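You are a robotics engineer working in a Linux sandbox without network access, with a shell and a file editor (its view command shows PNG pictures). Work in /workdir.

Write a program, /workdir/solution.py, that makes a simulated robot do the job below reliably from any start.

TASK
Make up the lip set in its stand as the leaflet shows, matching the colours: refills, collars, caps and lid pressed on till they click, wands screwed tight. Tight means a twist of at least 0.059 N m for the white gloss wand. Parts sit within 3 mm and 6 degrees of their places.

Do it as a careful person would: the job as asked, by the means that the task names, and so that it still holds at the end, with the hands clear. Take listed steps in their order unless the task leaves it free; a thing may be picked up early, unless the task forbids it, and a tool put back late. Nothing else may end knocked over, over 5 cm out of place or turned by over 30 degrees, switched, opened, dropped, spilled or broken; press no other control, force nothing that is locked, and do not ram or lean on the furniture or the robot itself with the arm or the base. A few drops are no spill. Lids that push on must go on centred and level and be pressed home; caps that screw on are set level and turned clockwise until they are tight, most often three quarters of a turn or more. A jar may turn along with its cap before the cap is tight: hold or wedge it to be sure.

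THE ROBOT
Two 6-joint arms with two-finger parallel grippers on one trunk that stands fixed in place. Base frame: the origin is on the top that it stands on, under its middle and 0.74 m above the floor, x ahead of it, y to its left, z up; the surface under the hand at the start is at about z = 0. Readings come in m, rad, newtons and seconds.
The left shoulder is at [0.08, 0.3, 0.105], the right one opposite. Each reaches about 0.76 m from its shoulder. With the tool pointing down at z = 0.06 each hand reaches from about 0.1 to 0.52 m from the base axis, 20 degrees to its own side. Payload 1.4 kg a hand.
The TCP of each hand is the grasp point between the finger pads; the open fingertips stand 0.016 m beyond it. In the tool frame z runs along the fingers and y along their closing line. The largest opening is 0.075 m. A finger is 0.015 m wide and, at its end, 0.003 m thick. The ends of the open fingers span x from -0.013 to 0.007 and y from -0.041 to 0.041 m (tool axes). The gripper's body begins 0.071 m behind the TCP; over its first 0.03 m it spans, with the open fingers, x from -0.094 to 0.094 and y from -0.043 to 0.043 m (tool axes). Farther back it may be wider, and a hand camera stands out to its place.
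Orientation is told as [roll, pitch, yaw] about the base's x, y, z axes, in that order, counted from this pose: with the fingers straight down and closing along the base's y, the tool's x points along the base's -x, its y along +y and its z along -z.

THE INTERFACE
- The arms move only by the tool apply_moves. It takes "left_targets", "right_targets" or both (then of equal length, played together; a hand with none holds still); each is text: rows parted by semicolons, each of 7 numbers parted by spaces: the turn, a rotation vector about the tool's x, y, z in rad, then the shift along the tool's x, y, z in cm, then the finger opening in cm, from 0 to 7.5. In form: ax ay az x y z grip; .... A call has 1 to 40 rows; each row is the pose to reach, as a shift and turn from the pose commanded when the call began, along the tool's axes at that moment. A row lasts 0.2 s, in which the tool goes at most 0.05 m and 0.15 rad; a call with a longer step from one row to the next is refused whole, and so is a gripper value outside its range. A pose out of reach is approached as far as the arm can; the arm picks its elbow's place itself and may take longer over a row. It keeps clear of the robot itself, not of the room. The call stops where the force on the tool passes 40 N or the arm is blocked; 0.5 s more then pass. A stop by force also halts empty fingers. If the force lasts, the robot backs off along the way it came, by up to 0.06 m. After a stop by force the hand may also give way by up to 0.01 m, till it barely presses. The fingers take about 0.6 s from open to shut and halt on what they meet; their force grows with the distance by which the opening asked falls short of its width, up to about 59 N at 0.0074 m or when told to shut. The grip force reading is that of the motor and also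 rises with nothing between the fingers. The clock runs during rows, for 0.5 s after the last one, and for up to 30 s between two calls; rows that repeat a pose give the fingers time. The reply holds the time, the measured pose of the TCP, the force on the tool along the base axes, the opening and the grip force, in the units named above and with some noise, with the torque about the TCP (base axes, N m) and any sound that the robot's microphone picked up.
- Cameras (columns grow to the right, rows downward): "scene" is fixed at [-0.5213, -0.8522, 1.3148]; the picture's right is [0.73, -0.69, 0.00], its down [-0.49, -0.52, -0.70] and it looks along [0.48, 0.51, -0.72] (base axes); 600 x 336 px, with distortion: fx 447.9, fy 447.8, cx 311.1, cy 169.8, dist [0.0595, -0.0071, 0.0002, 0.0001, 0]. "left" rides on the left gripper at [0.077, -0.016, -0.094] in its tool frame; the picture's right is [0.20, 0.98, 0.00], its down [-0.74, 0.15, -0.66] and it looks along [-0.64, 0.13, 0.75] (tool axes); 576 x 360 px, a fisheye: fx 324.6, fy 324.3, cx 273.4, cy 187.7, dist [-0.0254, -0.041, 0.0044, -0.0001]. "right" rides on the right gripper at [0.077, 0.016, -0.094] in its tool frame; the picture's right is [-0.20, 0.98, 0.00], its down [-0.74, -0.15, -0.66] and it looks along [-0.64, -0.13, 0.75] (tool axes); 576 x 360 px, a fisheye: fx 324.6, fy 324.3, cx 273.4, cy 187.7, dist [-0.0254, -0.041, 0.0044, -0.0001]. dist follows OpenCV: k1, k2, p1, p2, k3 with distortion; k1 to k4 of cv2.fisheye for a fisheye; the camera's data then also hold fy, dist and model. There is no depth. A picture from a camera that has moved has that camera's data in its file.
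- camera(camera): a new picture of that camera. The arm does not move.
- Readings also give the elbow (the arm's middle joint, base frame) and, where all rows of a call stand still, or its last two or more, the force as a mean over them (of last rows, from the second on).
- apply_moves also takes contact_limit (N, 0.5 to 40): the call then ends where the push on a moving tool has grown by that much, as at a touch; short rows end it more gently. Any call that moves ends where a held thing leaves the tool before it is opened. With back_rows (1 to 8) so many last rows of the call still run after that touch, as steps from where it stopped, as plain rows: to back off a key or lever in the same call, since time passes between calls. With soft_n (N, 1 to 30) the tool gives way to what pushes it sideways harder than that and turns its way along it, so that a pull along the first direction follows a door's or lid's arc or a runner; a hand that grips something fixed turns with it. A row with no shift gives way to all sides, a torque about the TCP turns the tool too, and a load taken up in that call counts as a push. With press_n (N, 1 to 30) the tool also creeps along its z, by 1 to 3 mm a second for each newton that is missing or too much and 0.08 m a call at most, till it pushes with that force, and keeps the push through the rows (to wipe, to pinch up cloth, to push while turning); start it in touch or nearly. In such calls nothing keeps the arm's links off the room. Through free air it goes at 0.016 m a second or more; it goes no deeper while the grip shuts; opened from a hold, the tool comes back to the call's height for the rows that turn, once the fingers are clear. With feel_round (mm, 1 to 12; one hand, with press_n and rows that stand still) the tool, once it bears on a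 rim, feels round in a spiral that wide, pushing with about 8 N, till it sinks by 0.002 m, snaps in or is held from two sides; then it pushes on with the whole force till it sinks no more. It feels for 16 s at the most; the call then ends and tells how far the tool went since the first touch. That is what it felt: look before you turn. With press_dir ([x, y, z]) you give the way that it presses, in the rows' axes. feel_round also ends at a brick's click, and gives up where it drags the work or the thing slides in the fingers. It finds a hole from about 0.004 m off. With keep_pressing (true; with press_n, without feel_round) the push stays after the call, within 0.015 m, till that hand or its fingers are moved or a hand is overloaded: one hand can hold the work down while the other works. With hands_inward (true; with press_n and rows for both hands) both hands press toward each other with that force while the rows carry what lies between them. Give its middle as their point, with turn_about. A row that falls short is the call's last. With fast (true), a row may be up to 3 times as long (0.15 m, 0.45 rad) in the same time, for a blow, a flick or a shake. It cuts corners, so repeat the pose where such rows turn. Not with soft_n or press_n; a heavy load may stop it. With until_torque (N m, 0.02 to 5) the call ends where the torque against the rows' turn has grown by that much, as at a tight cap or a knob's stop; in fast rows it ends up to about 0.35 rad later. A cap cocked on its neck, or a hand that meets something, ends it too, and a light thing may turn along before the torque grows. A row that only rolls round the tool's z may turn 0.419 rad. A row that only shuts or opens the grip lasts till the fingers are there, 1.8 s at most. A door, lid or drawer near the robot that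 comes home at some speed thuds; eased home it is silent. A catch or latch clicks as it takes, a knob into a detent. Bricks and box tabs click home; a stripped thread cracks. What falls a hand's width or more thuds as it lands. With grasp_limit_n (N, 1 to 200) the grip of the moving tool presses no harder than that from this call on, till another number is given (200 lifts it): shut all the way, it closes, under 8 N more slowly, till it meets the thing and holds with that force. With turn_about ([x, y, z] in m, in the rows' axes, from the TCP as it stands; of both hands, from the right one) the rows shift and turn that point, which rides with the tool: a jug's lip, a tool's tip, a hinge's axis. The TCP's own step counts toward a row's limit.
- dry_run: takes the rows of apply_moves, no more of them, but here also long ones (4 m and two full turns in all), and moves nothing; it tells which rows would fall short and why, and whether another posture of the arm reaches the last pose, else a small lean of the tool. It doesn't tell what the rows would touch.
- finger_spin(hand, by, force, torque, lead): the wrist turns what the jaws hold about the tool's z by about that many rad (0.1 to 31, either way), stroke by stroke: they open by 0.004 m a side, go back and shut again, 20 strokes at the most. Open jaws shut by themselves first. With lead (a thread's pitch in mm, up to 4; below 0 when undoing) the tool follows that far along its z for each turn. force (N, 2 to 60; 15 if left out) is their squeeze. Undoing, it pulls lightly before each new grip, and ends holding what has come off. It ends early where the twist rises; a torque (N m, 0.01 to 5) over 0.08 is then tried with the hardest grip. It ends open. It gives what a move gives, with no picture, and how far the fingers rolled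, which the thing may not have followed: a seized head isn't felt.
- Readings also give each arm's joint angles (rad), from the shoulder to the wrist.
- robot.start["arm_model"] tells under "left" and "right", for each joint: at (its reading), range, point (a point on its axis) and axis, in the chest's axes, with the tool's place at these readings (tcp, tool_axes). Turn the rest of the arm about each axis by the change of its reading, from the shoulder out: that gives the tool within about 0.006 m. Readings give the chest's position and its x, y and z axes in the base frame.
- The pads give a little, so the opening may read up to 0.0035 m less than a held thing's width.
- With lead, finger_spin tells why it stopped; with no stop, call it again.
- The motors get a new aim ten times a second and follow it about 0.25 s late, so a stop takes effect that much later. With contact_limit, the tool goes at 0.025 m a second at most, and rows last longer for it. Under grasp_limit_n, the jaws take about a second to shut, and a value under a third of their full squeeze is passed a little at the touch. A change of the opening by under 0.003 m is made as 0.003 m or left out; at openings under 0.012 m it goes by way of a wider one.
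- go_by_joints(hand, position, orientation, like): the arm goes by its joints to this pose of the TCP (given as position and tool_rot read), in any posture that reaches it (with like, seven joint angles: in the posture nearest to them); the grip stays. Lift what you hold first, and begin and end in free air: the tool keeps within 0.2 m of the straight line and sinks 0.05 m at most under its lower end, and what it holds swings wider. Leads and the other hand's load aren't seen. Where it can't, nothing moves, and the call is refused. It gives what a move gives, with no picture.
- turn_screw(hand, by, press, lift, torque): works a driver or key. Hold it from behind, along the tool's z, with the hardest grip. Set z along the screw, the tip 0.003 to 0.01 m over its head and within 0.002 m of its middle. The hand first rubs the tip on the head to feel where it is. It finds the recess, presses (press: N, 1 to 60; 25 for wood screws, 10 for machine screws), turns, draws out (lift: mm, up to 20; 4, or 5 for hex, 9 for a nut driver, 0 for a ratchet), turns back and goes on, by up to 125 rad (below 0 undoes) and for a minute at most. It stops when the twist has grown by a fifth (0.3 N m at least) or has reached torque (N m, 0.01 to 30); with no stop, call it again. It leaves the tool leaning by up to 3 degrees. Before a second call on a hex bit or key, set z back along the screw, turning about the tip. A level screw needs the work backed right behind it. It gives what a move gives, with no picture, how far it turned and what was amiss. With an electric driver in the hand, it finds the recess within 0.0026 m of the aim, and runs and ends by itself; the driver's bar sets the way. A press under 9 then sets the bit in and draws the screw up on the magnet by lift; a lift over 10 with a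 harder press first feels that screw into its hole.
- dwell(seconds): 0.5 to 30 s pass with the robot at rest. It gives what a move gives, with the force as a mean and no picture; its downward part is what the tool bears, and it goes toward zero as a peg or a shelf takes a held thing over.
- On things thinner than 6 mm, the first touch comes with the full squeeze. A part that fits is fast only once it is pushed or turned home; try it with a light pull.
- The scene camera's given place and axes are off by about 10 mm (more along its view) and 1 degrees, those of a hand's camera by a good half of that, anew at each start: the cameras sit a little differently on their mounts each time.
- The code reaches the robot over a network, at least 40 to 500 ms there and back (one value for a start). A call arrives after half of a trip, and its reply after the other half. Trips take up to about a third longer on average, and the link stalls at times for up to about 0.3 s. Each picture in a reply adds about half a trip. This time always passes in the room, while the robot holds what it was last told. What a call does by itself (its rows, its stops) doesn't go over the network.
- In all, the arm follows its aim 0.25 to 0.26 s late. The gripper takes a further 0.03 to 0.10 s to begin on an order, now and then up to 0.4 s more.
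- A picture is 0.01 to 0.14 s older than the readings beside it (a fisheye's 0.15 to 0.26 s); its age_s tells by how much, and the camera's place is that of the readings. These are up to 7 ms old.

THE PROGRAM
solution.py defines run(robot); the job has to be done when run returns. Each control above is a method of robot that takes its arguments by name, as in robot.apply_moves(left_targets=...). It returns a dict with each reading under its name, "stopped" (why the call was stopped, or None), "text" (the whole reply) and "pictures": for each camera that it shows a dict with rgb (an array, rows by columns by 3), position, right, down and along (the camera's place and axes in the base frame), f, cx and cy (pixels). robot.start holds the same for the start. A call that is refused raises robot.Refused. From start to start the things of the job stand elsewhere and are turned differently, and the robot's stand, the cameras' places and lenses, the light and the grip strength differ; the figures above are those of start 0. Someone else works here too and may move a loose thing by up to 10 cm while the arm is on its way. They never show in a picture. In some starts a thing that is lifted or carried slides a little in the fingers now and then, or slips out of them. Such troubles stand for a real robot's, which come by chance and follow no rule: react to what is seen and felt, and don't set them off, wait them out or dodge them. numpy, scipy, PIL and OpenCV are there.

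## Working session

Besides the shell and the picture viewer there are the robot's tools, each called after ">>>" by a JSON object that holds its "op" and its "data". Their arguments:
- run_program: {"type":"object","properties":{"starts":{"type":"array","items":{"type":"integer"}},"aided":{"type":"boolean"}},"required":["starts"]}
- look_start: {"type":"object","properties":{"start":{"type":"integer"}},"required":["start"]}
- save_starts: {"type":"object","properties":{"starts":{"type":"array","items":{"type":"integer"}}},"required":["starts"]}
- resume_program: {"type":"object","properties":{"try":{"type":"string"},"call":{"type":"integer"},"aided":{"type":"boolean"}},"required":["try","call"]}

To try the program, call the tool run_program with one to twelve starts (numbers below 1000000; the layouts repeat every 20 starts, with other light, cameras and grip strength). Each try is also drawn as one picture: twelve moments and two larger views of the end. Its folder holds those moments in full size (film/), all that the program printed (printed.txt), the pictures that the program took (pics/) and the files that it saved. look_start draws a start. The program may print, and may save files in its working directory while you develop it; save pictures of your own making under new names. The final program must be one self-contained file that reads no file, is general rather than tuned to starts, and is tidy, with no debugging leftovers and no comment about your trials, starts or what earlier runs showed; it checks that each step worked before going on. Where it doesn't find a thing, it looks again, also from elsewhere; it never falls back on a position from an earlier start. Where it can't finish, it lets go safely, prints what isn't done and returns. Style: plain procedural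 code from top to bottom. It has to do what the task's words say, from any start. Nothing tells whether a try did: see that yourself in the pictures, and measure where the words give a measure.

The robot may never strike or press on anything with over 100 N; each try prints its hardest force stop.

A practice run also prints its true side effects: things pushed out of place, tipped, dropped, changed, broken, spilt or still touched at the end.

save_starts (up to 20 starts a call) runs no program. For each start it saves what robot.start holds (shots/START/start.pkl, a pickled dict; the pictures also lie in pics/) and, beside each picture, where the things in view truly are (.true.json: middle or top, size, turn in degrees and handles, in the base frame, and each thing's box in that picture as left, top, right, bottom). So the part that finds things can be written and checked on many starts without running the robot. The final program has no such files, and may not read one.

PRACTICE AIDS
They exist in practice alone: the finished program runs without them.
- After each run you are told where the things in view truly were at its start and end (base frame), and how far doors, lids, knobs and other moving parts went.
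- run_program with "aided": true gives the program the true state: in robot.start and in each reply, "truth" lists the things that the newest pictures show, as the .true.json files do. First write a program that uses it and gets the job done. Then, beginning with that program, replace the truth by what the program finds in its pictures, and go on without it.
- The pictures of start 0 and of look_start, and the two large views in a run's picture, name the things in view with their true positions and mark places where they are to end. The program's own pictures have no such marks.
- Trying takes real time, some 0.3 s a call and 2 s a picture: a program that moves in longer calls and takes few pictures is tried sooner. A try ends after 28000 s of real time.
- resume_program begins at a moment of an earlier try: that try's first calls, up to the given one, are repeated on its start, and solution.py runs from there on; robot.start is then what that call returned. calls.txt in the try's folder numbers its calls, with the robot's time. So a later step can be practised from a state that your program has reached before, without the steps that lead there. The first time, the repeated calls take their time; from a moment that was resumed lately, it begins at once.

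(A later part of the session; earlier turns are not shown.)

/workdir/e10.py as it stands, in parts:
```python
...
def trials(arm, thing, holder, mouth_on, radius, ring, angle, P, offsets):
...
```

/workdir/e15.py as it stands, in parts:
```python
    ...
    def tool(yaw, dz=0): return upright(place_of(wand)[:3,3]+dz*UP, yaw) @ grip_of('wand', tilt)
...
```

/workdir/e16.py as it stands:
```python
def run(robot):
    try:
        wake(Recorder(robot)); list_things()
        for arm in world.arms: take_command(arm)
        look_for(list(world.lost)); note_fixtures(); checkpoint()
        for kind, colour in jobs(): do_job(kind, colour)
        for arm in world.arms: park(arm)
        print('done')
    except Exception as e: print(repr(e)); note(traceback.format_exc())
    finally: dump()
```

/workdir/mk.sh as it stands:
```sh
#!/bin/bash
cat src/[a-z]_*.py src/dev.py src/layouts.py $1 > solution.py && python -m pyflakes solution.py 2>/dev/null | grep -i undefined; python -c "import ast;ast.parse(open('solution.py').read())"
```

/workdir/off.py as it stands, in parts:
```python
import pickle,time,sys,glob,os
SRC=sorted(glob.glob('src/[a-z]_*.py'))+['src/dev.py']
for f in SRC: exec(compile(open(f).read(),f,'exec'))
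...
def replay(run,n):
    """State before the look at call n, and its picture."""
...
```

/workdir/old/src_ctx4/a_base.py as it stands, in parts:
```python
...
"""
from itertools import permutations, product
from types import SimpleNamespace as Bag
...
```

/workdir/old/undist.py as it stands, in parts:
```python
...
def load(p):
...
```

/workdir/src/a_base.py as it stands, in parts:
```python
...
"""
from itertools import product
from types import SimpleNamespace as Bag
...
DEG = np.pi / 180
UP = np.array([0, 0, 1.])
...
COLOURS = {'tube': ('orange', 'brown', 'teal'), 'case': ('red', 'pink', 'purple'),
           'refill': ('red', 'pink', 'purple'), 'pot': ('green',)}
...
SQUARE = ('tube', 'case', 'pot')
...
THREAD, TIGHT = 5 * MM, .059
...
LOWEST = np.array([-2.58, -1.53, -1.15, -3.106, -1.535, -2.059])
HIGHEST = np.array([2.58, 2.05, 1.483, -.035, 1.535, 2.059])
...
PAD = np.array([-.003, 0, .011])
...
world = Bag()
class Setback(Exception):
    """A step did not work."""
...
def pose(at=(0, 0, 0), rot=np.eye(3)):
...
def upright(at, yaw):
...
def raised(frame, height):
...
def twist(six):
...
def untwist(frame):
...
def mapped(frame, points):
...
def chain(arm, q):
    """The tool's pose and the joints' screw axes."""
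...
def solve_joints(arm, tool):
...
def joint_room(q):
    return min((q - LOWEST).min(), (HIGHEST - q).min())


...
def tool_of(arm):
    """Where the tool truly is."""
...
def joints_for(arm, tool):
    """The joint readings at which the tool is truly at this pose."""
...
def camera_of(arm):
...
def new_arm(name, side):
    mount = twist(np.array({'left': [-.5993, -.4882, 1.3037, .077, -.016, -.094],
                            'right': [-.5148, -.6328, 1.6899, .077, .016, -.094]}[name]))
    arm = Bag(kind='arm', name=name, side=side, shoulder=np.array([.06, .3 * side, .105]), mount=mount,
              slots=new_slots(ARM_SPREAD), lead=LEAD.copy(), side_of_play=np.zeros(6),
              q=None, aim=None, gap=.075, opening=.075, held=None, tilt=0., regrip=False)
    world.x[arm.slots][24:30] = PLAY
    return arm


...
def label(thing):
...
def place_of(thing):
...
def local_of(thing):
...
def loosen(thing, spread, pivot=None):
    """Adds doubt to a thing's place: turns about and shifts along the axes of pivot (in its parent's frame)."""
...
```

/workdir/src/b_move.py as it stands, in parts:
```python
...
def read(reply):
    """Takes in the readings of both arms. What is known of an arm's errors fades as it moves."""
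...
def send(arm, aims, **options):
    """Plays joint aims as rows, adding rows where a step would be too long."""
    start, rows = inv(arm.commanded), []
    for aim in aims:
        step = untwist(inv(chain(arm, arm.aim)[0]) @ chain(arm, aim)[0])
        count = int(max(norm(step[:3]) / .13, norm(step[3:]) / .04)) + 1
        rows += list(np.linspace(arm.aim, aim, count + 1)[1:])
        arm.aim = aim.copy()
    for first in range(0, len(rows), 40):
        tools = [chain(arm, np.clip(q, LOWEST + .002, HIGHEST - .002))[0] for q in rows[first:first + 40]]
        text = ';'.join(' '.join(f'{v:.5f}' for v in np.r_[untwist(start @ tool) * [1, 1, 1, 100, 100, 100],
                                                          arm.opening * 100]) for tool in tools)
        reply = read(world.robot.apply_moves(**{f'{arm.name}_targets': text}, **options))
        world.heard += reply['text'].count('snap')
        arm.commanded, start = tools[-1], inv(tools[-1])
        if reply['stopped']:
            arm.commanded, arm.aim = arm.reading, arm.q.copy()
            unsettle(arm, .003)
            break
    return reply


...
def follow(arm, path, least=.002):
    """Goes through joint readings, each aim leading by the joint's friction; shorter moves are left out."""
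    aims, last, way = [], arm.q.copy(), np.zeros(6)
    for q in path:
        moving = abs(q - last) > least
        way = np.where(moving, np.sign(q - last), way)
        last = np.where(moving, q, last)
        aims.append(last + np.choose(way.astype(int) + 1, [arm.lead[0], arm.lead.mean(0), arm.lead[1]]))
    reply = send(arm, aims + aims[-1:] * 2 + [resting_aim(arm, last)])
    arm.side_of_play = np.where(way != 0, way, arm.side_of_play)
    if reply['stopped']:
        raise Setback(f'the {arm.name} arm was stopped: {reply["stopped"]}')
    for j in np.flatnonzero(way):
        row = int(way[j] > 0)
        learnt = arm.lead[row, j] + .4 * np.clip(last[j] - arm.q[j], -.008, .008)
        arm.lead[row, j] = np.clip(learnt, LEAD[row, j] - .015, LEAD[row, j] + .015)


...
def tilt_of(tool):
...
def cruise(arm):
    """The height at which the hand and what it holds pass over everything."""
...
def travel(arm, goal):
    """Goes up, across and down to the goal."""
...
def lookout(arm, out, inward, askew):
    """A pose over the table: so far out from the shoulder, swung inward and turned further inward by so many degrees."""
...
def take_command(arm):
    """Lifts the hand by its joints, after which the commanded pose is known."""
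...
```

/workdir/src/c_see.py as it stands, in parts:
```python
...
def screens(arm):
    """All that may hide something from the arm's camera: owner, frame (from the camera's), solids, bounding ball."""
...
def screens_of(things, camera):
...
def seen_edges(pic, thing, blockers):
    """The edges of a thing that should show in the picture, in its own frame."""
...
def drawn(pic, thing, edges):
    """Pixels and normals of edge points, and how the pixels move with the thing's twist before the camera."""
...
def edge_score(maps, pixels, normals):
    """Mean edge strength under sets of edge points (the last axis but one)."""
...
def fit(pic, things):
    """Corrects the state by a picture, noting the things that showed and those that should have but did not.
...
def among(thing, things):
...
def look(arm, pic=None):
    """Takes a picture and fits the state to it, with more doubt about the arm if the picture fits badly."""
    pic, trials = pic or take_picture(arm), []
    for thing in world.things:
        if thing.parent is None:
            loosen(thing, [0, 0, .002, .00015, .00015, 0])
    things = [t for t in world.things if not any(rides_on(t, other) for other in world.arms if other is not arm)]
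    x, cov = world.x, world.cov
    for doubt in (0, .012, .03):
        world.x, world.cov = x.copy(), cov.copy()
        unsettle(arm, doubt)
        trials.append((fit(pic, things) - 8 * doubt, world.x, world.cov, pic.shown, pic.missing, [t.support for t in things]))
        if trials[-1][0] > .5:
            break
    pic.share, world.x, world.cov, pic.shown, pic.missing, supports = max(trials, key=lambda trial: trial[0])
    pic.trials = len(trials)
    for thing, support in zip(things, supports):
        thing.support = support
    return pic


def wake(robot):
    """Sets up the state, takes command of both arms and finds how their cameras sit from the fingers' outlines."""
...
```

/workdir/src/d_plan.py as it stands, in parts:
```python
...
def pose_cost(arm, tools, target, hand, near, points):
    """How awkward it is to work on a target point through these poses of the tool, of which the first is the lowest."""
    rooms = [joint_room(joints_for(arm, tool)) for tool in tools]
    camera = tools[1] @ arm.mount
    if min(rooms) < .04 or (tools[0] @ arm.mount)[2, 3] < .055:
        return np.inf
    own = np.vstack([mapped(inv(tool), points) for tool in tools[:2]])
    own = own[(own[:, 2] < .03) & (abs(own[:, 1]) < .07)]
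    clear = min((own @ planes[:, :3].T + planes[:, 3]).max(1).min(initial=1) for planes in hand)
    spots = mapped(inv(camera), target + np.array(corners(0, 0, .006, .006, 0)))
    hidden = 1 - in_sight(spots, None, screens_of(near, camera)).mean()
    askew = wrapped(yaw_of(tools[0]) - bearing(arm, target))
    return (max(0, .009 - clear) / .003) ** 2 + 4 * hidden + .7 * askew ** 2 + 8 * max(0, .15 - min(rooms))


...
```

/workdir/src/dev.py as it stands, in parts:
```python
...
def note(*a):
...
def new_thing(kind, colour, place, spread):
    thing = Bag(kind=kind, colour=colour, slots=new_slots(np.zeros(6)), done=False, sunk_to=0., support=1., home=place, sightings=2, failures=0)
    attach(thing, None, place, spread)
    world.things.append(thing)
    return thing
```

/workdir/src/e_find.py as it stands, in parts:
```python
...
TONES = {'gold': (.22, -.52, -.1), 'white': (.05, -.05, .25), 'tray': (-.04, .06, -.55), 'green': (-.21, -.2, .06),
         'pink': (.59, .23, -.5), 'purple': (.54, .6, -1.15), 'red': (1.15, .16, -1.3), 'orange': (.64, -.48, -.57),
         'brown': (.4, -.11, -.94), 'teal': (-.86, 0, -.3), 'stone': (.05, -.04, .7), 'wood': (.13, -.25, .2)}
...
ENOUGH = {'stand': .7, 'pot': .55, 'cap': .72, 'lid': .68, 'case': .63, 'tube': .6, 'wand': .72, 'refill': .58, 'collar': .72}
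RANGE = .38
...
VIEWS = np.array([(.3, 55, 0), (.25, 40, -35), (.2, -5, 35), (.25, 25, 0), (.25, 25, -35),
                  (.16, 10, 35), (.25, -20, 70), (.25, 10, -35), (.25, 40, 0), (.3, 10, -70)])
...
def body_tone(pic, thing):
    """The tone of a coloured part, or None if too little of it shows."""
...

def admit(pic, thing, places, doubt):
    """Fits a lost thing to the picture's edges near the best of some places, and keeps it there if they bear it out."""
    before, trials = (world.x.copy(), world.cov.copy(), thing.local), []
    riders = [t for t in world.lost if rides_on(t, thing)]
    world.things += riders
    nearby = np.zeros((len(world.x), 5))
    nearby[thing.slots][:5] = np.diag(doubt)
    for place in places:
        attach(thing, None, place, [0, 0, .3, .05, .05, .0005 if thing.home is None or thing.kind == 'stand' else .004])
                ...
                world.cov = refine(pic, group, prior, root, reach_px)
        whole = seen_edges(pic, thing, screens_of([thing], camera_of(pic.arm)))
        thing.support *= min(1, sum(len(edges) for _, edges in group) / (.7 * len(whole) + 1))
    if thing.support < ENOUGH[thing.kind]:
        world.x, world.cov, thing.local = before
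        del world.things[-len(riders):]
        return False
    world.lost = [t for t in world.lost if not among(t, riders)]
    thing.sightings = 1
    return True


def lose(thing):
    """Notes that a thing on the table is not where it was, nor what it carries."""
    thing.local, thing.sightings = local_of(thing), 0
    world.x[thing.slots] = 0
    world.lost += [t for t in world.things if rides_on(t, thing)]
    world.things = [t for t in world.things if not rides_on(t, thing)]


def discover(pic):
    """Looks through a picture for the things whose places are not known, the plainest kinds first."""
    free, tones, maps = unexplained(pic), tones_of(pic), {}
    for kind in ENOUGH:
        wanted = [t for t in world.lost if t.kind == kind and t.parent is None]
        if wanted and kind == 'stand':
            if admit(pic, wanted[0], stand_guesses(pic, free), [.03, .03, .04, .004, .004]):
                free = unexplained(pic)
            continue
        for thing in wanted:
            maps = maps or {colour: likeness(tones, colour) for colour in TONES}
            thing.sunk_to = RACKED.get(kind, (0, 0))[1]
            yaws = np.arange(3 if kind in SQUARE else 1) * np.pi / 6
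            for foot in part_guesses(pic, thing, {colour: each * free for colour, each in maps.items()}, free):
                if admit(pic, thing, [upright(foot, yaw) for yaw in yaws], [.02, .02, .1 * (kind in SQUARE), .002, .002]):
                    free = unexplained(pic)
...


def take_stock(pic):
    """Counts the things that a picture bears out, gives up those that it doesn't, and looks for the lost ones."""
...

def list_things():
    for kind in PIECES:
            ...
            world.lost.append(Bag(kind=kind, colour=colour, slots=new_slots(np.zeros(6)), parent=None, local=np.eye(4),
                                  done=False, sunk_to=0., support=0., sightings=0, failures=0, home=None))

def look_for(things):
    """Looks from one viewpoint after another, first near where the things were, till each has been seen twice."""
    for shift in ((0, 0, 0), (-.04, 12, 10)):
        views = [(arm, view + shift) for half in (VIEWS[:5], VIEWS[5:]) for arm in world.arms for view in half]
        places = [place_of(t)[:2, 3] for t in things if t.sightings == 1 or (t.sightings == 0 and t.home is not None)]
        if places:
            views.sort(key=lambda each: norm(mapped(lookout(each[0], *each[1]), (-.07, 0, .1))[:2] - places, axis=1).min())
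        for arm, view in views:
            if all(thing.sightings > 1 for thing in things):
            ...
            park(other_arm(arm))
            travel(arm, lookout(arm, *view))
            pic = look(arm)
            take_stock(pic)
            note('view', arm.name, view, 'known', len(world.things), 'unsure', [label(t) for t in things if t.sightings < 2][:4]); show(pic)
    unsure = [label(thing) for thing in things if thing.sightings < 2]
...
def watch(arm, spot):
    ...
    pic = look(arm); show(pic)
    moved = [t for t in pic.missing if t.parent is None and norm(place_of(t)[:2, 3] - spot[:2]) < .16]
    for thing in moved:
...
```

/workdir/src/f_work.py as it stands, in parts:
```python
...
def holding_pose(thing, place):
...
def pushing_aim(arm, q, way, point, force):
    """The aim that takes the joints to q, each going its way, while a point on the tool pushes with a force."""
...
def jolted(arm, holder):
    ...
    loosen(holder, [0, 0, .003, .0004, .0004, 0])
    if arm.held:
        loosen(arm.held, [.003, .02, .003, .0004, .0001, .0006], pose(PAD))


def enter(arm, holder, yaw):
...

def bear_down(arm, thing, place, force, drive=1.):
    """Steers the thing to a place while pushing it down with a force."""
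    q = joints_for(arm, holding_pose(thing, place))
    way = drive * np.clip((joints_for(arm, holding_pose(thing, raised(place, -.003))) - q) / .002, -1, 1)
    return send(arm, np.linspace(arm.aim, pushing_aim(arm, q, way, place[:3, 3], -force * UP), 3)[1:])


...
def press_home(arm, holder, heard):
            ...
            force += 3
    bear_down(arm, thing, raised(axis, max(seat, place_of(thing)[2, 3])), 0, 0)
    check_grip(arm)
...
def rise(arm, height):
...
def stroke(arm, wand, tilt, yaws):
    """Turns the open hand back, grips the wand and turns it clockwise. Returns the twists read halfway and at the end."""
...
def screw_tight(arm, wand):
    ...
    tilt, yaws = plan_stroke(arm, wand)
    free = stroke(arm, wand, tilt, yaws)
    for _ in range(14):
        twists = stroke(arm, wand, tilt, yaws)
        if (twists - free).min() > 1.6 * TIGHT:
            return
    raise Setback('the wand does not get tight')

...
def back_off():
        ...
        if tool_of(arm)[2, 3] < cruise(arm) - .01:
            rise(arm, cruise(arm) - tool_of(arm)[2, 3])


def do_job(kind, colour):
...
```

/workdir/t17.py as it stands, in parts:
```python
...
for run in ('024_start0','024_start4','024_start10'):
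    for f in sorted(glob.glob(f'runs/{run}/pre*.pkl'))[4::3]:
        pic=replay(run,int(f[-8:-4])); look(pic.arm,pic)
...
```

```bash
cd /workdir && for s in 0 4 10; do echo "== $s"; grep "look " runs/024_start$s/log.txt | grep -v "missing \[\]" | cut -c1-130 | head -24; grep "look " runs/024_start$s/log.txt | grep -c '\*'; done; python - <<'EOF'
exec(open('/workdir/off.py').read())
import re
for run in ('024_start0','024_start4'):
    out=[]
    for l in open(f'runs/{run}/log.txt'):
        m=re.match(r'\[(\d+).*ENTERED \w+ (\w+) (\d)',l)
        if m:
            w=pickle.load(open(f'runs/{run}/pre%04d.pkl'%int(m.group(1)),'rb')); a=[a for a in w['arms'] if a.held][0]; out.append('%s%s:%.2f'%(m.group(2),m.group(3),a.q[2]))
    print(*out)
EOF
grep "stroke" runs/024_start0/log.txt | cut -c1-150 | head -12
```

```text
== 0
[688 1224s]       look left share 0.65  missing ['green pot 0.06'] held  cpu 0.09
[719 1277s]       look left share 0.63  missing ['brown tube 0.18'] held 0.66 cpu 0.13
[836 1473s]       look left share 0.85  missing ['brown tube 0.21'] held 0.82 cpu 0.14
[1014 1771s]       look left share 1.00  missing ['gold lid 0.16'] held 0.16 cpu 0.05
0
== 4
[566 970s]       look right share 0.78  missing ['brown tube 0.23'] held 0.63 cpu 0.13
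[572 983s]       look right share 0.75  missing ['brown tube 0.17'] held 0.56 cpu 0.13
[601 1032s]       look left share 0.67  missing ['brown tube 0.23'] held 0.45 cpu 0.14
[604 1038s]       look left share 0.64  missing ['brown tube 0.23'] held 0.44 cpu 0.14
0
== 10
0
tube0:-0.08 tube0:-0.10 tube0:-0.16 collar0:-0.12 collar0:-0.18 collar0:-0.21 wand0:-0.29 wand0:-0.29 wand0:-0.36 case0:0.08 case3:-0.22 case0:-0.58 case0:-0.42 refill0:-0.15 refill0:-0.41 refill0:-0.70 cap0:-0.12 cap0:-0.36 cap0:-0.61 pot0:-0.81 lid0:-0.63 lid0:-0.53
tube0:-0.14 tube0:0.06 tube0:0.18 collar0:-0.20 collar0:-0.05 collar0:0.11 wand0:-0.35 wand0:-0.16 wand0:-0.04 case0:0.24 case1:-0.64 case0:0.56 refill0:-0.55 refill0:0.18
[259 436s] stroke plan 1.43 12.00 0.00
[266 450s]   stroke [0.11 0.11] lag [  0.12  -0.3   -2.72  -0.67 -16.24  32.1 ] short 4.42 0.87 ERR [ 0.84 -0.3   0.42] tilt 1
[274 467s]   stroke [0.05 0.12] lag [  1.64   1.19  -0.36   2.31 -17.43  20.94] short 3.71 0.82 ERR [-0.13 -1.15 -0.29] tilt 0
[285 488s]   stroke [0.1  0.07] lag [  4.57   1.65  -2.77   2.02 -12.14  31.36] short 3.17 0.84 ERR [ 0.88 -0.19  0.17] tilt 1
[292 504s]   stroke [0.08 0.09] lag [  3.99   1.32  -0.45   2.51 -16.49  26.11] short 2.62 0.87 ERR [ 0.9  -0.26  0.62] tilt 1
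[302 523s]   stroke [0.09 0.1 ] lag [  1.78   4.14  -0.88   0.44 -20.02  32.36] short 1.88 0.85 ERR [-0.05 -0.19 -0.12] tilt 1
[309 538s]   stroke [0.13 0.09] lag [  3.13  -1.91   0.5   -0.72 -15.57  29.7 ] short 1.02 0.90 ERR [ 0.89 -0.12  0.02] tilt 1
[317 555s]   stroke [0.11 0.1 ] lag [  3.51  -2.85   5.18  -2.13 -16.08  27.99] short 0.06 0.89 ERR [ 0.92 -0.02 -0.94] tilt 1
[325 571s]   stroke [0.26 0.32] lag [  1.03   1.52  -1.13  -1.75 -15.67  50.54] short -0.42 0.83 ERR [ 0.94  0.03 -0.42] tilt 1
[363 629s] stroke plan 1.43 12.00 0.00
[368 640s]   stroke [0.08 0.06] lag [  4.63   6.8  -10.99  11.73 -14.62  25.84] short 4.84 0.78 ERR [ 44.79 -25.27   4.84] tilt 0
[375 656s]   stroke [0.16 0.07] lag [  4.81  -0.51  -0.02   3.62 -13.28  29.46] short 4.02 0.80 ERR [ 44.86 -25.19   4.02] tilt 0
```

```bash
cd /workdir && cat > moved.py <<'EOF'
import pickle,sys,numpy as np
for run in sys.argv[1:]:
    st,C=pickle.load(open(f'runs/{run}/calls.pkl','rb')); last={}
    for i,(n,k,r) in enumerate(C,1):
        t=r.get('truth'); t=t['things'] if isinstance(t,dict) else t or []
        hands=[np.array(r[a+'_position']) for a in ('left','right') if a+'_position' in r] or hands
        for x in t:
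            c=np.array(x['centre']); name=x['name']
            if name.split()[0] in ('gold','white') and 'lid' not in name:
                if c[2]<.04 and all(np.linalg.norm(c-p)>.006 for p in last.setdefault(name,[])): last[name].append(c); (len(last[name])>3 and min(np.linalg.norm(c-h) for h in hands)>.06) and print(run,i,name,c,x['tilt'])
            else:
                if name in last and np.linalg.norm(c-last[name][1])>.004 and max(c[2],last[name][1][2])<.05 and min(np.linalg.norm(c-h) for h in hands)>.06 and last[name][1][2]==c[2]: print(run,last[name][0],'->',i,name,last[name][1],c,x['yaw'],x['tilt'])
                last[name]=(i,c)
EOF
python moved.py 024_start0 024_start4 024_start10; python raw.py 024_start0 0 0 576 360 3 1 682 685 688; sed -n '/^\[679/,/^\[691/p' runs/024_start0/log.txt | cut -c1-140
```

```text
024_start0 685 -> 686 green balm pot [0.294 0.322 0.02 ] [0.265 0.329 0.02 ] 85.0 0
[679 1211s] put down [ 0.8   1.89  0.72 -0.44  0.53 -0.03]
[683 1215s]       look left share 0.83  missing [] held  cpu 0.11
[683 1215s] ==== purple case white stand left tilt 16.00 cost 0.72 spot None
[685 1219s]       look left share 0.84  missing [] held  cpu 0.11
[688 1224s]       look left share 0.65  missing ['green pot 0.06'] held  cpu 0.09
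[688 1224s] SETBACK the green pot is not where it was
[688 1224s] checkpoint 688
[691 1231s]       look left share 0.82  missing [] held  cpu 0.14Traceback (most recent call last):
  File "/workdir/raw.py", line 15, in <module>
    p=cv2.imread(picfile(r,int(n))[0])[::-1,::-1][y0:y1,x0:x1]
                 ~~~~~~~^^^^^^^^^^
  File "/workdir/raw.py", line 8, in picfile
    return files[len(files)-len(cams)+cams.index(n)],C[n-c0-1]
                                      ~~~~~~~~~~^^^
ValueError: 682 is not in list
```

View /workdir/v/a.png

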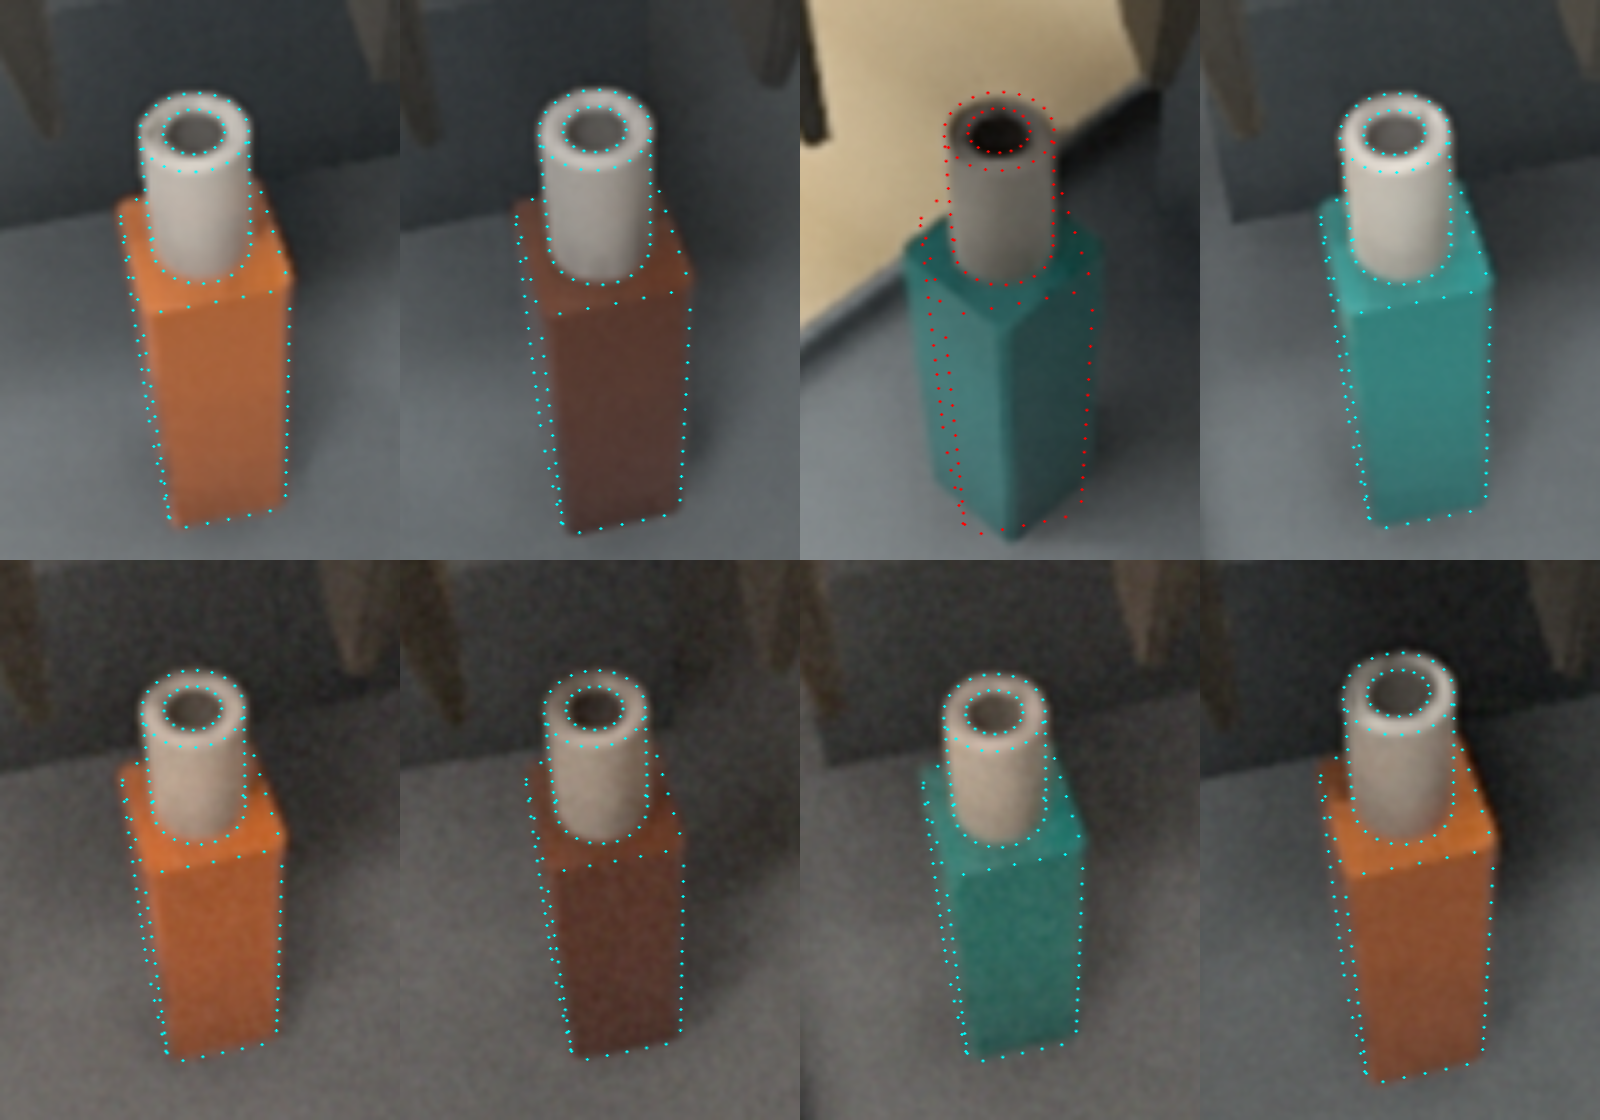

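```bash
cd /workdir && python - <<'EOF'
def sub(path, a, b):
    s=open(path).read(); assert s.count(a)==1,(path,a,s.count(a)); open(path,'w').write(s.replace(a,b))
A,B,C,D,E,F=['src/'+n for n in ('a_base.py','b_move.py','c_see.py','d_plan.py','e_find.py','f_work.py')]
sub(A,"from itertools import product","from itertools import permutations, product")
sub(A,"    return min((q - LOWEST).min(), (HIGHEST - q).min())\n",'''    """How far the joints are from their ends, and the elbow from a stretch at which the arm steers badly."""
    return min((q - LOWEST).min(), (HIGHEST - q).min(), q[2] + .9)


def body_room(arm, tool):
    """How far the hand and its camera keep from the arm's own foot."""
    camera, tcp = (tool @ arm.mount)[:3, 3] - arm.shoulder, tool[:3, 3] - arm.shoulder
    return min(norm(np.r_[camera[:2], max(0, camera[2])]) - .097, norm(tcp[:2]) - .135)
''')
sub(B,"""    for aim in aims:
        step = untwist(inv(chain(arm, arm.aim)[0]) @ chain(arm, aim)[0])
        count = int(max(norm(step[:3]) / .13, norm(step[3:]) / .04)) + 1
""","""    for aim in np.clip(aims, LOWEST + .002, HIGHEST - .002):
        step = untwist(inv(chain(arm, arm.aim)[0]) @ chain(arm, aim)[0])
        count = int(max(norm(step[:3]) / .13, norm(step[3:]) / .04, abs(aim - arm.aim).max() / .2)) + 1
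""")
sub(B,"chain(arm, np.clip(q, LOWEST + .002, HIGHEST - .002))[0]","chain(arm, q)[0]")
sub(B,"""        if reply['stopped']:
            arm.commanded, arm.aim = arm.reading, arm.q.copy()
""","""        if 'out of reach' in reply['text']:
            reply['stopped'] = 'out of reach'
        if reply['stopped']:
            arm.commanded, arm.aim = arm.reading, arm.q.copy()
""")
sub(B,"""    aims, last, way = [], arm.q.copy(), np.zeros(6)
""","""    if abs(np.clip(path[-1], LOWEST, HIGHEST) - path[-1]).max() > .03:
        raise Setback(f'the {arm.name} arm cannot reach there')
    aims, last, way = [], arm.q.copy(), np.zeros(6)
""")
sub(D,"""    if min(rooms) < .04 or (tools[0] @ arm.mount)[2, 3] < .055:
""","""    if min(rooms) < .04 or (tools[0] @ arm.mount)[2, 3] < .058 or body_room(arm, tools[0]) < .008:
""")
sub(C,'''with more doubt about the arm if the picture fits badly."""''','''with more doubt about the arm and its load if the picture fits badly."""''')
sub(C,"""        trials.append((fit(pic, things) - 8 * doubt, world.x""","""        if arm.held:
            loosen(arm.held, doubt * np.array([.3, 5, .3, .1, 0, .13]), pose(PAD))
        share = min(fit(pic, things), arm.held.support + .1 if arm.held else 1)
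        trials.append((share - 8 * doubt, world.x""")
# colours
sub(E,"    thing.sightings = 1\n    return True\n","    sighted(pic, thing)\n    return True\n")
sub(E,"def admit(",'''def sighted(pic, thing):
    """Counts a sighting of a thing on the table and notes its tone."""
    thing.sightings += 1
    if thing.sightings > 1 and thing.home is None:
        thing.home = place_of(thing)
    tone = body_tone(pic, thing) if thing.kind in COLOURS else None
    if tone is not None:
        thing.tones.append(tone)


def sort_colours(kind):
    """Shares out the colours among the loose parts of a kind as their tones match best."""
    parts = [t for t in world.things + world.lost if t.kind == kind and t.parent is None]

    def misfit(colours):
        return sum(norm((np.median(t.tones, 0) - TONES[colour]) / (.3, .12, .6)) ** 2 for t, colour in zip(parts, colours) if t.tones)

    for thing, colour in zip(parts, min(permutations([t.colour for t in parts]), key=misfit)):
        thing.colour = colour


def turned_wrong(pic, thing):
    """Whether a square part would fit the picture clearly better at another yaw."""
    frame, blockers, scores = inv(camera_of(pic.arm)) @ place_of(thing), screens(pic.arm), []
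    for turn in np.array([0, 15, 22, 30, 37, 45, 53, 60, 68, 75]) * DEG:
        twin = Bag(**{**vars(thing), 'local': local_of(thing) @ upright((0, 0, 0), turn) @ inv(twist(world.x[thing.slots]))})
        edges = seen_edges(pic, twin, screens_of([twin], camera_of(pic.arm)) + [each for each in blockers if each[0] is not thing])
        scores.append(edge_score(pic.sharp, *drawn(pic, twin, edges)[:2]) if len(edges) > 14 else 0)
    return max(scores) > 1.12 * scores[0]


def admit(''')
sub(E,"    frame, blockers, scores = inv(camera_of(pic.arm)) @ place_of(thing), screens(pic.arm), []\n","    blockers, scores = screens(pic.arm), []\n")
sub(E,"""    world.x[thing.slots] = 0
    world.lost +=""","""    world.x[thing.slots] = 0
    if thing.home is None:
        thing.tones = []
    world.lost +=""")
sub(E,"yaws = np.arange(3 if kind in SQUARE else 1) * np.pi / 6","yaws = np.arange(5 if kind in SQUARE else 1) * np.pi / 10")
s=open(E).read(); i=s.index('def take_stock('); j=s.index('def list_things(')
s=s[:i]+'''def astray(pic, thing):
    """Whether a picture shows that a thing on the table does not stand as thought."""
    return among(thing, pic.missing) or (thing.kind in SQUARE and turned_wrong(pic, thing))


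def take_stock(pic):
    """Counts the things that a picture bears out, gives up those that it doesn't, and looks for the lost ones."""
    for thing in pic.shown + pic.missing:
        if thing.parent is None and norm((place_of(thing) - camera_of(pic.arm))[:2, 3]) < RANGE:
            if astray(pic, thing) or (thing.sightings < 2 and thing.support < .4):
                lose(thing)
            elif thing.support > .75 * ENOUGH[thing.kind]:
                sighted(pic, thing)
    discover(pic)
    for kind in COLOURS:
        sort_colours(kind)


'''+s[j:]
s=s.replace("failures=0, home=None))","failures=0, tones=[], home=None))")
s=s.replace("moved = [t for t in pic.missing if t.parent is None and norm(place_of(t)[:2, 3] - spot[:2]) < .16]","""near = [t for t in pic.shown + pic.missing if t.parent is None and norm(place_of(t)[:2, 3] - spot[:2]) < .16]
    moved = [t for t in near if astray(pic, t)]""")
s=s.replace("((0, 0, 0), (-.04, 12, 10))","((0, 0, 0), (.01, 13, -14))")
open(E,'w').write(s)
sub(F,"""def bear_down(arm, thing, place, force, drive=1.):
    \"\"\"Steers the thing to a place while pushing it down with a force.\"\"\"
    q = joints_for(arm, holding_pose(thing, place))
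    way = drive * np.clip((joints_for(arm, holding_pose(thing, raised(place, -.003))) - q) / .002, -1, 1)
    return send(arm, np.linspace(arm.aim, pushing_aim(arm, q, way, place[:3, 3], -force * UP), 3)[1:])
""","""def bear_down(arm, thing, place, force, drive=1., rows=2):
    \"\"\"Steers the thing to a place while pushing it down with a force.\"\"\"
    q = joints_for(arm, holding_pose(thing, place))
    way = drive * np.clip((joints_for(arm, holding_pose(thing, raised(place, -.002))) - arm.q) / .005, -1, 1)
    return send(arm, np.linspace(arm.aim, pushing_aim(arm, q, way, place[:3, 3], -force * UP), rows + 1)[1:])
""")
sub(F,"bear_down(arm, thing, raised(axis, max(seat, place_of(thing)[2, 3])), 0, 0)","bear_down(arm, thing, raised(axis, place_of(thing)[2, 3]), 0, .3, 3 + force // 4)\n    note('   eased', (place_of(thing)[2, 3] - seat) * 1e3, world.reply[f'{arm.name}_ft_force'])")
sub(F,"""    free = stroke(arm, wand, tilt, yaws)
    for _ in range(14):
        twists = stroke(arm, wand, tilt, yaws)
        if (twists - free).min() > 1.6 * TIGHT:
            return
""","""    twists = []
    for _ in range(16):
        twists.append(stroke(arm, wand, tilt, yaws))
        if twists[-1].min() > np.median(twists[:5]) + 1.7 * TIGHT:
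            return
""")
sub(F,"""            rise(arm, cruise(arm) - tool_of(arm)[2, 3])
""","""            rise(arm, cruise(arm) - tool_of(arm)[2, 3])
        take_command(arm)
""")
sub('src/dev.py',"sightings=2, failures=0)","sightings=2, failures=0, tones=[])")
EOF
cat t6.py; sed -n '/^def take_command/,$p' src/b_move.py
```

```text
exec(open('off.py').read())
st=pickle.load(open('runs/010_start20/calls.pkl','rb'))[0]
for s in (map(int,sys.argv[1:]) if sys.argv[1:] else range(20)):
    world.__dict__.update(x=np.zeros(0), cov=np.zeros((0, 0)), things=[]); world.arms=[new_arm('left',1),new_arm('right',-1)]; read(st); seed(s); note_fixtures(); row=[]; t0=time.time(); last=None
    for kind,colour in jobs():
        t=part_for(kind,colour); h=holder_for(kind,colour); txt=''
        while True:
            try: m=plan(t,h)
            except Setback: txt+='XXX'; break
            txt+='%s%d:%.0f'%(m.arm.name[0],round(m.tilt/DEG),m.cost)
            if m.spot is None: break
            txt+='>'; attach(t,None,upright(m.spot,m.put_yaw),np.zeros(6)); t.sunk_to=0
        attach(t,h,raised(mouth_on(h,t),-FITS[kind].depth),np.zeros(6)); t.done=True
        row.append((kind[:3]+' ')*(kind!=last)+txt); last=kind
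    print(s,' '.join(row),'%.0fs'%(time.time()-t0))
def take_command(arm):
    """Lifts the hand by its joints, after which the commanded pose is known."""
    tool = reachable_pose(arm, arm.reading[:3, 3] + [0, 0, .02], yaw_of(arm.reading), 0)
    roll_pitch_yaw = Rotation.from_matrix(tool[:3, :3] @ DOWN).as_euler('xyz')
    read(world.robot.go_by_joints(hand=arm.name, position=tool[:3, 3].tolist(), orientation=roll_pitch_yaw.tolist()))
    arm.commanded, arm.aim = tool, solve_joints(arm, tool)
```

```bash
cd /workdir && python - <<'EOF'
def sub(path, a, b):
    s=open(path).read(); assert s.count(a)==1,(path,a,s.count(a)); open(path,'w').write(s.replace(a,b))
A,B,C,D,E,F=['src/'+n for n in ('a_base.py','b_move.py','c_see.py','d_plan.py','e_find.py','f_work.py')]
sub(B,"arm.commanded, arm.aim = arm.reading, arm.q.copy()\n","arm.commanded, arm.aim, arm.adrift = arm.reading, arm.q.copy(), True\n")
sub(B,"arm.commanded, arm.aim = tool, solve_joints(arm, tool)","arm.commanded, arm.aim, arm.adrift = tool, solve_joints(arm, tool), False")
sub(A,"regrip=False)","regrip=False, adrift=True)")
sub(F,"        take_command(arm)\n","        if arm.adrift:\n            take_command(arm)\n")
sub(E,"if len(edges) > 14 else 0)\n    return max(scores) > 1.12 * scores[0]","if len(edges) > 30 else 0)\n    return max(scores) > 1.12 * scores[0] > 0")
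EOF
cat > t19.py <<'EOF'
exec(open('off.py').read())
for run in sys.argv[1:]:
    k=0
    for f in sorted(glob.glob(f'runs/{run}/pre*.pkl'))[:150]:
        n=int(f[-8:-4]); pic=replay(run,n); look(pic.arm,pic)
        for t in pic.shown:
            if t.parent is None and t.kind in SQUARE and norm((place_of(t)-camera_of(pic.arm))[:2,3])<RANGE:
                k+=1
                if turned_wrong(pic,t): print(run,n,label(t),'%.2f'%t.support,'dist %.2f'%norm((place_of(t)-camera_of(pic.arm))[:2,3]))
    print(k)
EOF
(python t19.py 024_start0 024_start4 024_start10 > t19.out &); python t6.py; cat t19.out
```

```text
0 tub r8:0 r8:0 r8:0 col r8:0 r8:0 r8:0 wan r12:0 r12:0 r12:0 cas l16:1 l16:1 l16:1 ref l8:0 l8:0 l16:1 cap l8:0 l12:0 l20:1 pot l8:3>r4:1 lid l20:1 6s
1 tub r8:0 r8:0 r8:0 col r8:0 r8:0 r8:0 wan r12:0 r12:0 r12:0 cas r16:2 l8:4>r16:1 r16:3 ref r24:2 r16:1 l28:3 cap l8:2>r8:0 l8:2>r12:0 r24:2 pot l20:2 lid l12:0 7s
2 tub r8:0 r8:0 r12:1 col r8:0 r8:0 r12:0 wan r16:1 r16:1 r20:1 cas l8:1 l8:1 l16:1 ref l8:0 l8:0 l16:1 cap l12:0 l16:1 l20:1 pot l8:3>r8:1 lid l20:1 6s
3 tub r8:0 r8:0 r12:1 col r8:0 r8:0 r12:0 wan r16:1 r16:1 r20:1 cas l8:1 l8:1 l8:1 ref l8:0 l8:0 l8:0 cap l8:0 l8:0 l12:0 pot l8:0 lid l8:0 6s
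4 tub r8:1 r8:1 r8:0 col r8:0 r8:0 r8:0 wan r12:0 r12:0 r12:0 cas r16:1 l16:1 r16:1 ref l8:0 r8:0 l24:2 cap l16:1 l20:2 r20:1 pot l8:4>r20:2 lid l8:2>r12:0 8s
5 tub r8:0 r8:1 r8:1 col r8:0 r8:0 r8:0 wan r12:0 r12:0 r12:0 cas r4:1 r20:3 l16:1 ref r20:1 r8:0 l20:1 cap l8:2>r12:0 r28:3 r20:1 pot l20:2 lid l12:0 6s
6 tub r8:0 r4:1 r4:1 col r8:0 r8:0 r8:0 wan r12:0 r12:0 r12:0 cas r16:1 l8:3>r16:1 r20:2 ref l24:2 r20:1 l8:2>r8:0 cap l28:3 l8:2>r8:0 r28:3 pot l8:3>r4:1 lid l8:2>r8:0 10s
7 tub r8:0 r8:1 r8:0 col r8:0 r8:0 r8:0 wan r12:0 r12:0 r12:0 cas r4:1 r20:2 r4:1 ref r20:1 r8:0 l24:2 cap l8:2>r12:0 r28:3 r20:1 pot l20:1 lid l16:1 5s
8 tub r8:0 r8:0 r8:0 col r8:0 r8:0 r8:0 wan r12:0 r8:0 r8:0 cas r16:1 l20:1 r16:1 ref r16:1 r8:0 l12:0 cap l28:4 l24:2 r12:0 pot l20:3 lid l12:0 5s
9 tub r8:0 r4:1 r4:0 col r8:0 r8:0 r8:0 wan r12:0 r12:0 r12:0 cas r16:1 l20:4 r20:1 ref l20:1 r16:1 l28:3 cap l24:2 l28:3 r24:2 pot l8:3>r4:1 lid l28:4 6s
10 tub r8:1 r8:0 r8:1 col r8:0 r8:0 r8:0 wan r16:1 r12:0 r12:0 cas r16:1 l16:3 l20:2 ref l8:0 l8:0 l8:0 cap l8:0 l8:0 l8:0 pot l20:3 lid l8:0 7s
11 tub r8:1 r8:0 r8:0 col r8:0 r8:0 r8:0 wan r16:1 r16:1 r12:0 cas l16:1 l8:1 l16:1 ref l8:0 l8:0 l8:0 cap l12:0 l8:0 l8:0 pot l20:2 lid l12:0 6s
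12 tub r8:0 r8:0 r8:0 col r8:0 r8:0 r8:0 wan r12:0 r12:0 r12:0 cas l20:1 l16:1 l16:1 ref l24:2 l12:0 l8:0 cap l28:3 l20:1 l12:0 pot l20:1 lid l12:0 5s
13 tub r8:0 r8:0 r8:0 col l8:0 r8:0 r8:0 wan r12:0 r12:0 r12:0 cas l8:1 l16:2 l16:2 ref l8:0 l8:0 l8:0 cap l8:0 l8:0 l8:0 pot l20:2 lid l8:0 7s
14 tub r8:0 r4:1 r4:0 col r8:0 r8:0 r8:0 wan r12:0 r8:0 r8:0 cas r20:2 r16:1 r16:1 ref r12:1 r8:0 r20:1 cap r32:4 r20:1 r12:0 pot l8:3>r4:1 lid l28:3 6s
15 tub r32:5 r24:2 r12:1 col r28:3 r20:1 r16:1 wan r36:6 r28:3 r20:2 cas l20:1 l20:1 l20:1 ref l12:0 l16:1 l20:1 cap l16:1 l20:1 l24:2 pot l8:4>r20:2 lid l28:3 5s
16 tub r28:3 r20:1 r12:1 col l8:0 r20:1 r12:0 wan r32:4 r24:2 r20:1 cas l16:1 l16:1 l16:1 ref l8:0 l8:0 l8:0 cap l8:0 l8:0 l8:0 pot l8:0 lid l4:0 6s
17 tub r8:0 r4:0 r4:0 col r8:0 r8:0 r8:0 wan r8:0 r12:0 r16:1 cas r16:1 l16:5 r20:4 ref l20:1 r16:1 l16:1 cap l28:3 l24:2 l24:2 pot l8:2 lid l8:0 6s
18 tub r8:0 r8:0 r8:0 col r8:0 r8:0 r8:0 wan r12:0 r12:0 r16:1 cas l12:1 l16:1 l16:1 ref l16:1 l8:0 l8:0 cap l20:1 l16:1 l12:0 pot l4:2 lid l8:0 6s
19 tub r8:0 r8:0 r8:0 col r8:0 r8:0 r8:0 wan r16:1 r12:0 r12:0 cas l16:1 l16:1 l16:1 ref l8:0 l8:0 l8:0 cap l8:0 l12:0 l16:1 pot l16:4 lid l20:1 7s
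```

```bash
cd /workdir && sleep 45; cat t19.out; python - <<'EOF'
exec(open('/workdir/off.py').read())
st=pickle.load(open('runs/010_start20/calls.pkl','rb'))[0]; wake(Bag(start=st))
for held in (None,Bag(kind='wand')):
  for arm in world.arms[:1]:
    arm.held=held
    for sh in ((0,0,0),(.01,13,-14)):
        print([ '%d/%.2f'%(round(tilt_of(T)/DEG),joint_room(joints_for(arm,T))) for T in (lookout(arm,*(v+sh)) for v in VIEWS)])
EOF
./mk.sh e16.py
```

```text
237
244
024_start10 18 teal tube 0.49 dist 0.15
024_start10 20 teal tube 0.58 dist 0.21
024_start10 22 teal tube 0.56 dist 0.11
024_start10 24 teal tube 0.55 dist 0.11
024_start10 26 teal tube 0.61 dist 0.11
024_start10 29 teal tube 0.53 dist 0.11
024_start10 35 teal tube 0.68 dist 0.21
024_start10 62 teal tube 0.62 dist 0.15
024_start10 65 teal tube 0.56 dist 0.14
024_start10 67 teal tube 0.48 dist 0.14
024_start10 72 teal tube 0.61 dist 0.23
024_start10 74 teal tube 0.67 dist 0.22
024_start10 77 teal tube 0.29 dist 0.22
024_start10 80 teal tube 0.42 dist 0.22
024_start10 87 teal tube 0.40 dist 0.22
024_start10 90 teal tube 0.62 dist 0.22
024_start10 92 teal tube 0.55 dist 0.11
024_start10 94 teal tube 0.35 dist 0.10
024_start10 98 teal tube 0.31 dist 0.10
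76
['4/0.07', '2/0.06', '2/0.05', '2/0.07', '2/0.06', '6/0.05', '2/0.05', '2/0.06', '2/0.07', '6/0.06']
['4/0.06', '2/0.06', '2/0.06', '2/0.06', '2/0.06', '4/0.06', '2/0.06', '2/0.06', '2/0.06', '70/-0.44']
['14/0.07', '16/0.05', '20/0.06', '14/0.07', '16/0.05', '28/0.05', '70/-0.40', '16/0.05', '14/0.07', '70/-0.23']
['14/0.05', '22/0.07', '16/0.06', '14/0.06', '22/0.07', '20/0.05', '26/0.06', '22/0.07', '14/0.06', '70/-0.63']
```

```bash
cd /workdir && python - <<'EOF'
def sub(path, a, b):
    s=open(path).read(); assert s.count(a)==1,(path,a,s.count(a)); open(path,'w').write(s.replace(a,b))
A,B,C,D,E,F=['src/'+n for n in ('a_base.py','b_move.py','c_see.py','d_plan.py','e_find.py','f_work.py')]
sub(E,"""        views = [(arm, view + shift) for half in (VIEWS[:5], VIEWS[5:]) for arm in world.arms for view in half]
""","""        views = [(arm, lookout(arm, *(view + shift))) for half in (VIEWS[:5], VIEWS[5:]) for arm in world.arms for view in half]
        views = [(arm, tool) for arm, tool in views if tilt_of(tool) < 40 * DEG]
""")
sub(E,"norm(mapped(lookout(each[0], *each[1]), (-.07, 0, .1))[:2]","norm(mapped(each[1], (-.07, 0, .1))[:2]")
sub(E,"for arm, view in views:","for arm, tool in views:")
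sub(E,"travel(arm, lookout(arm, *view))","travel(arm, tool)")
sub(E,"note('view', arm.name, view,","note('view', arm.name, tool[:3, 3],")
EOF
./mk.sh e16.py
```

```text
(no output)
```

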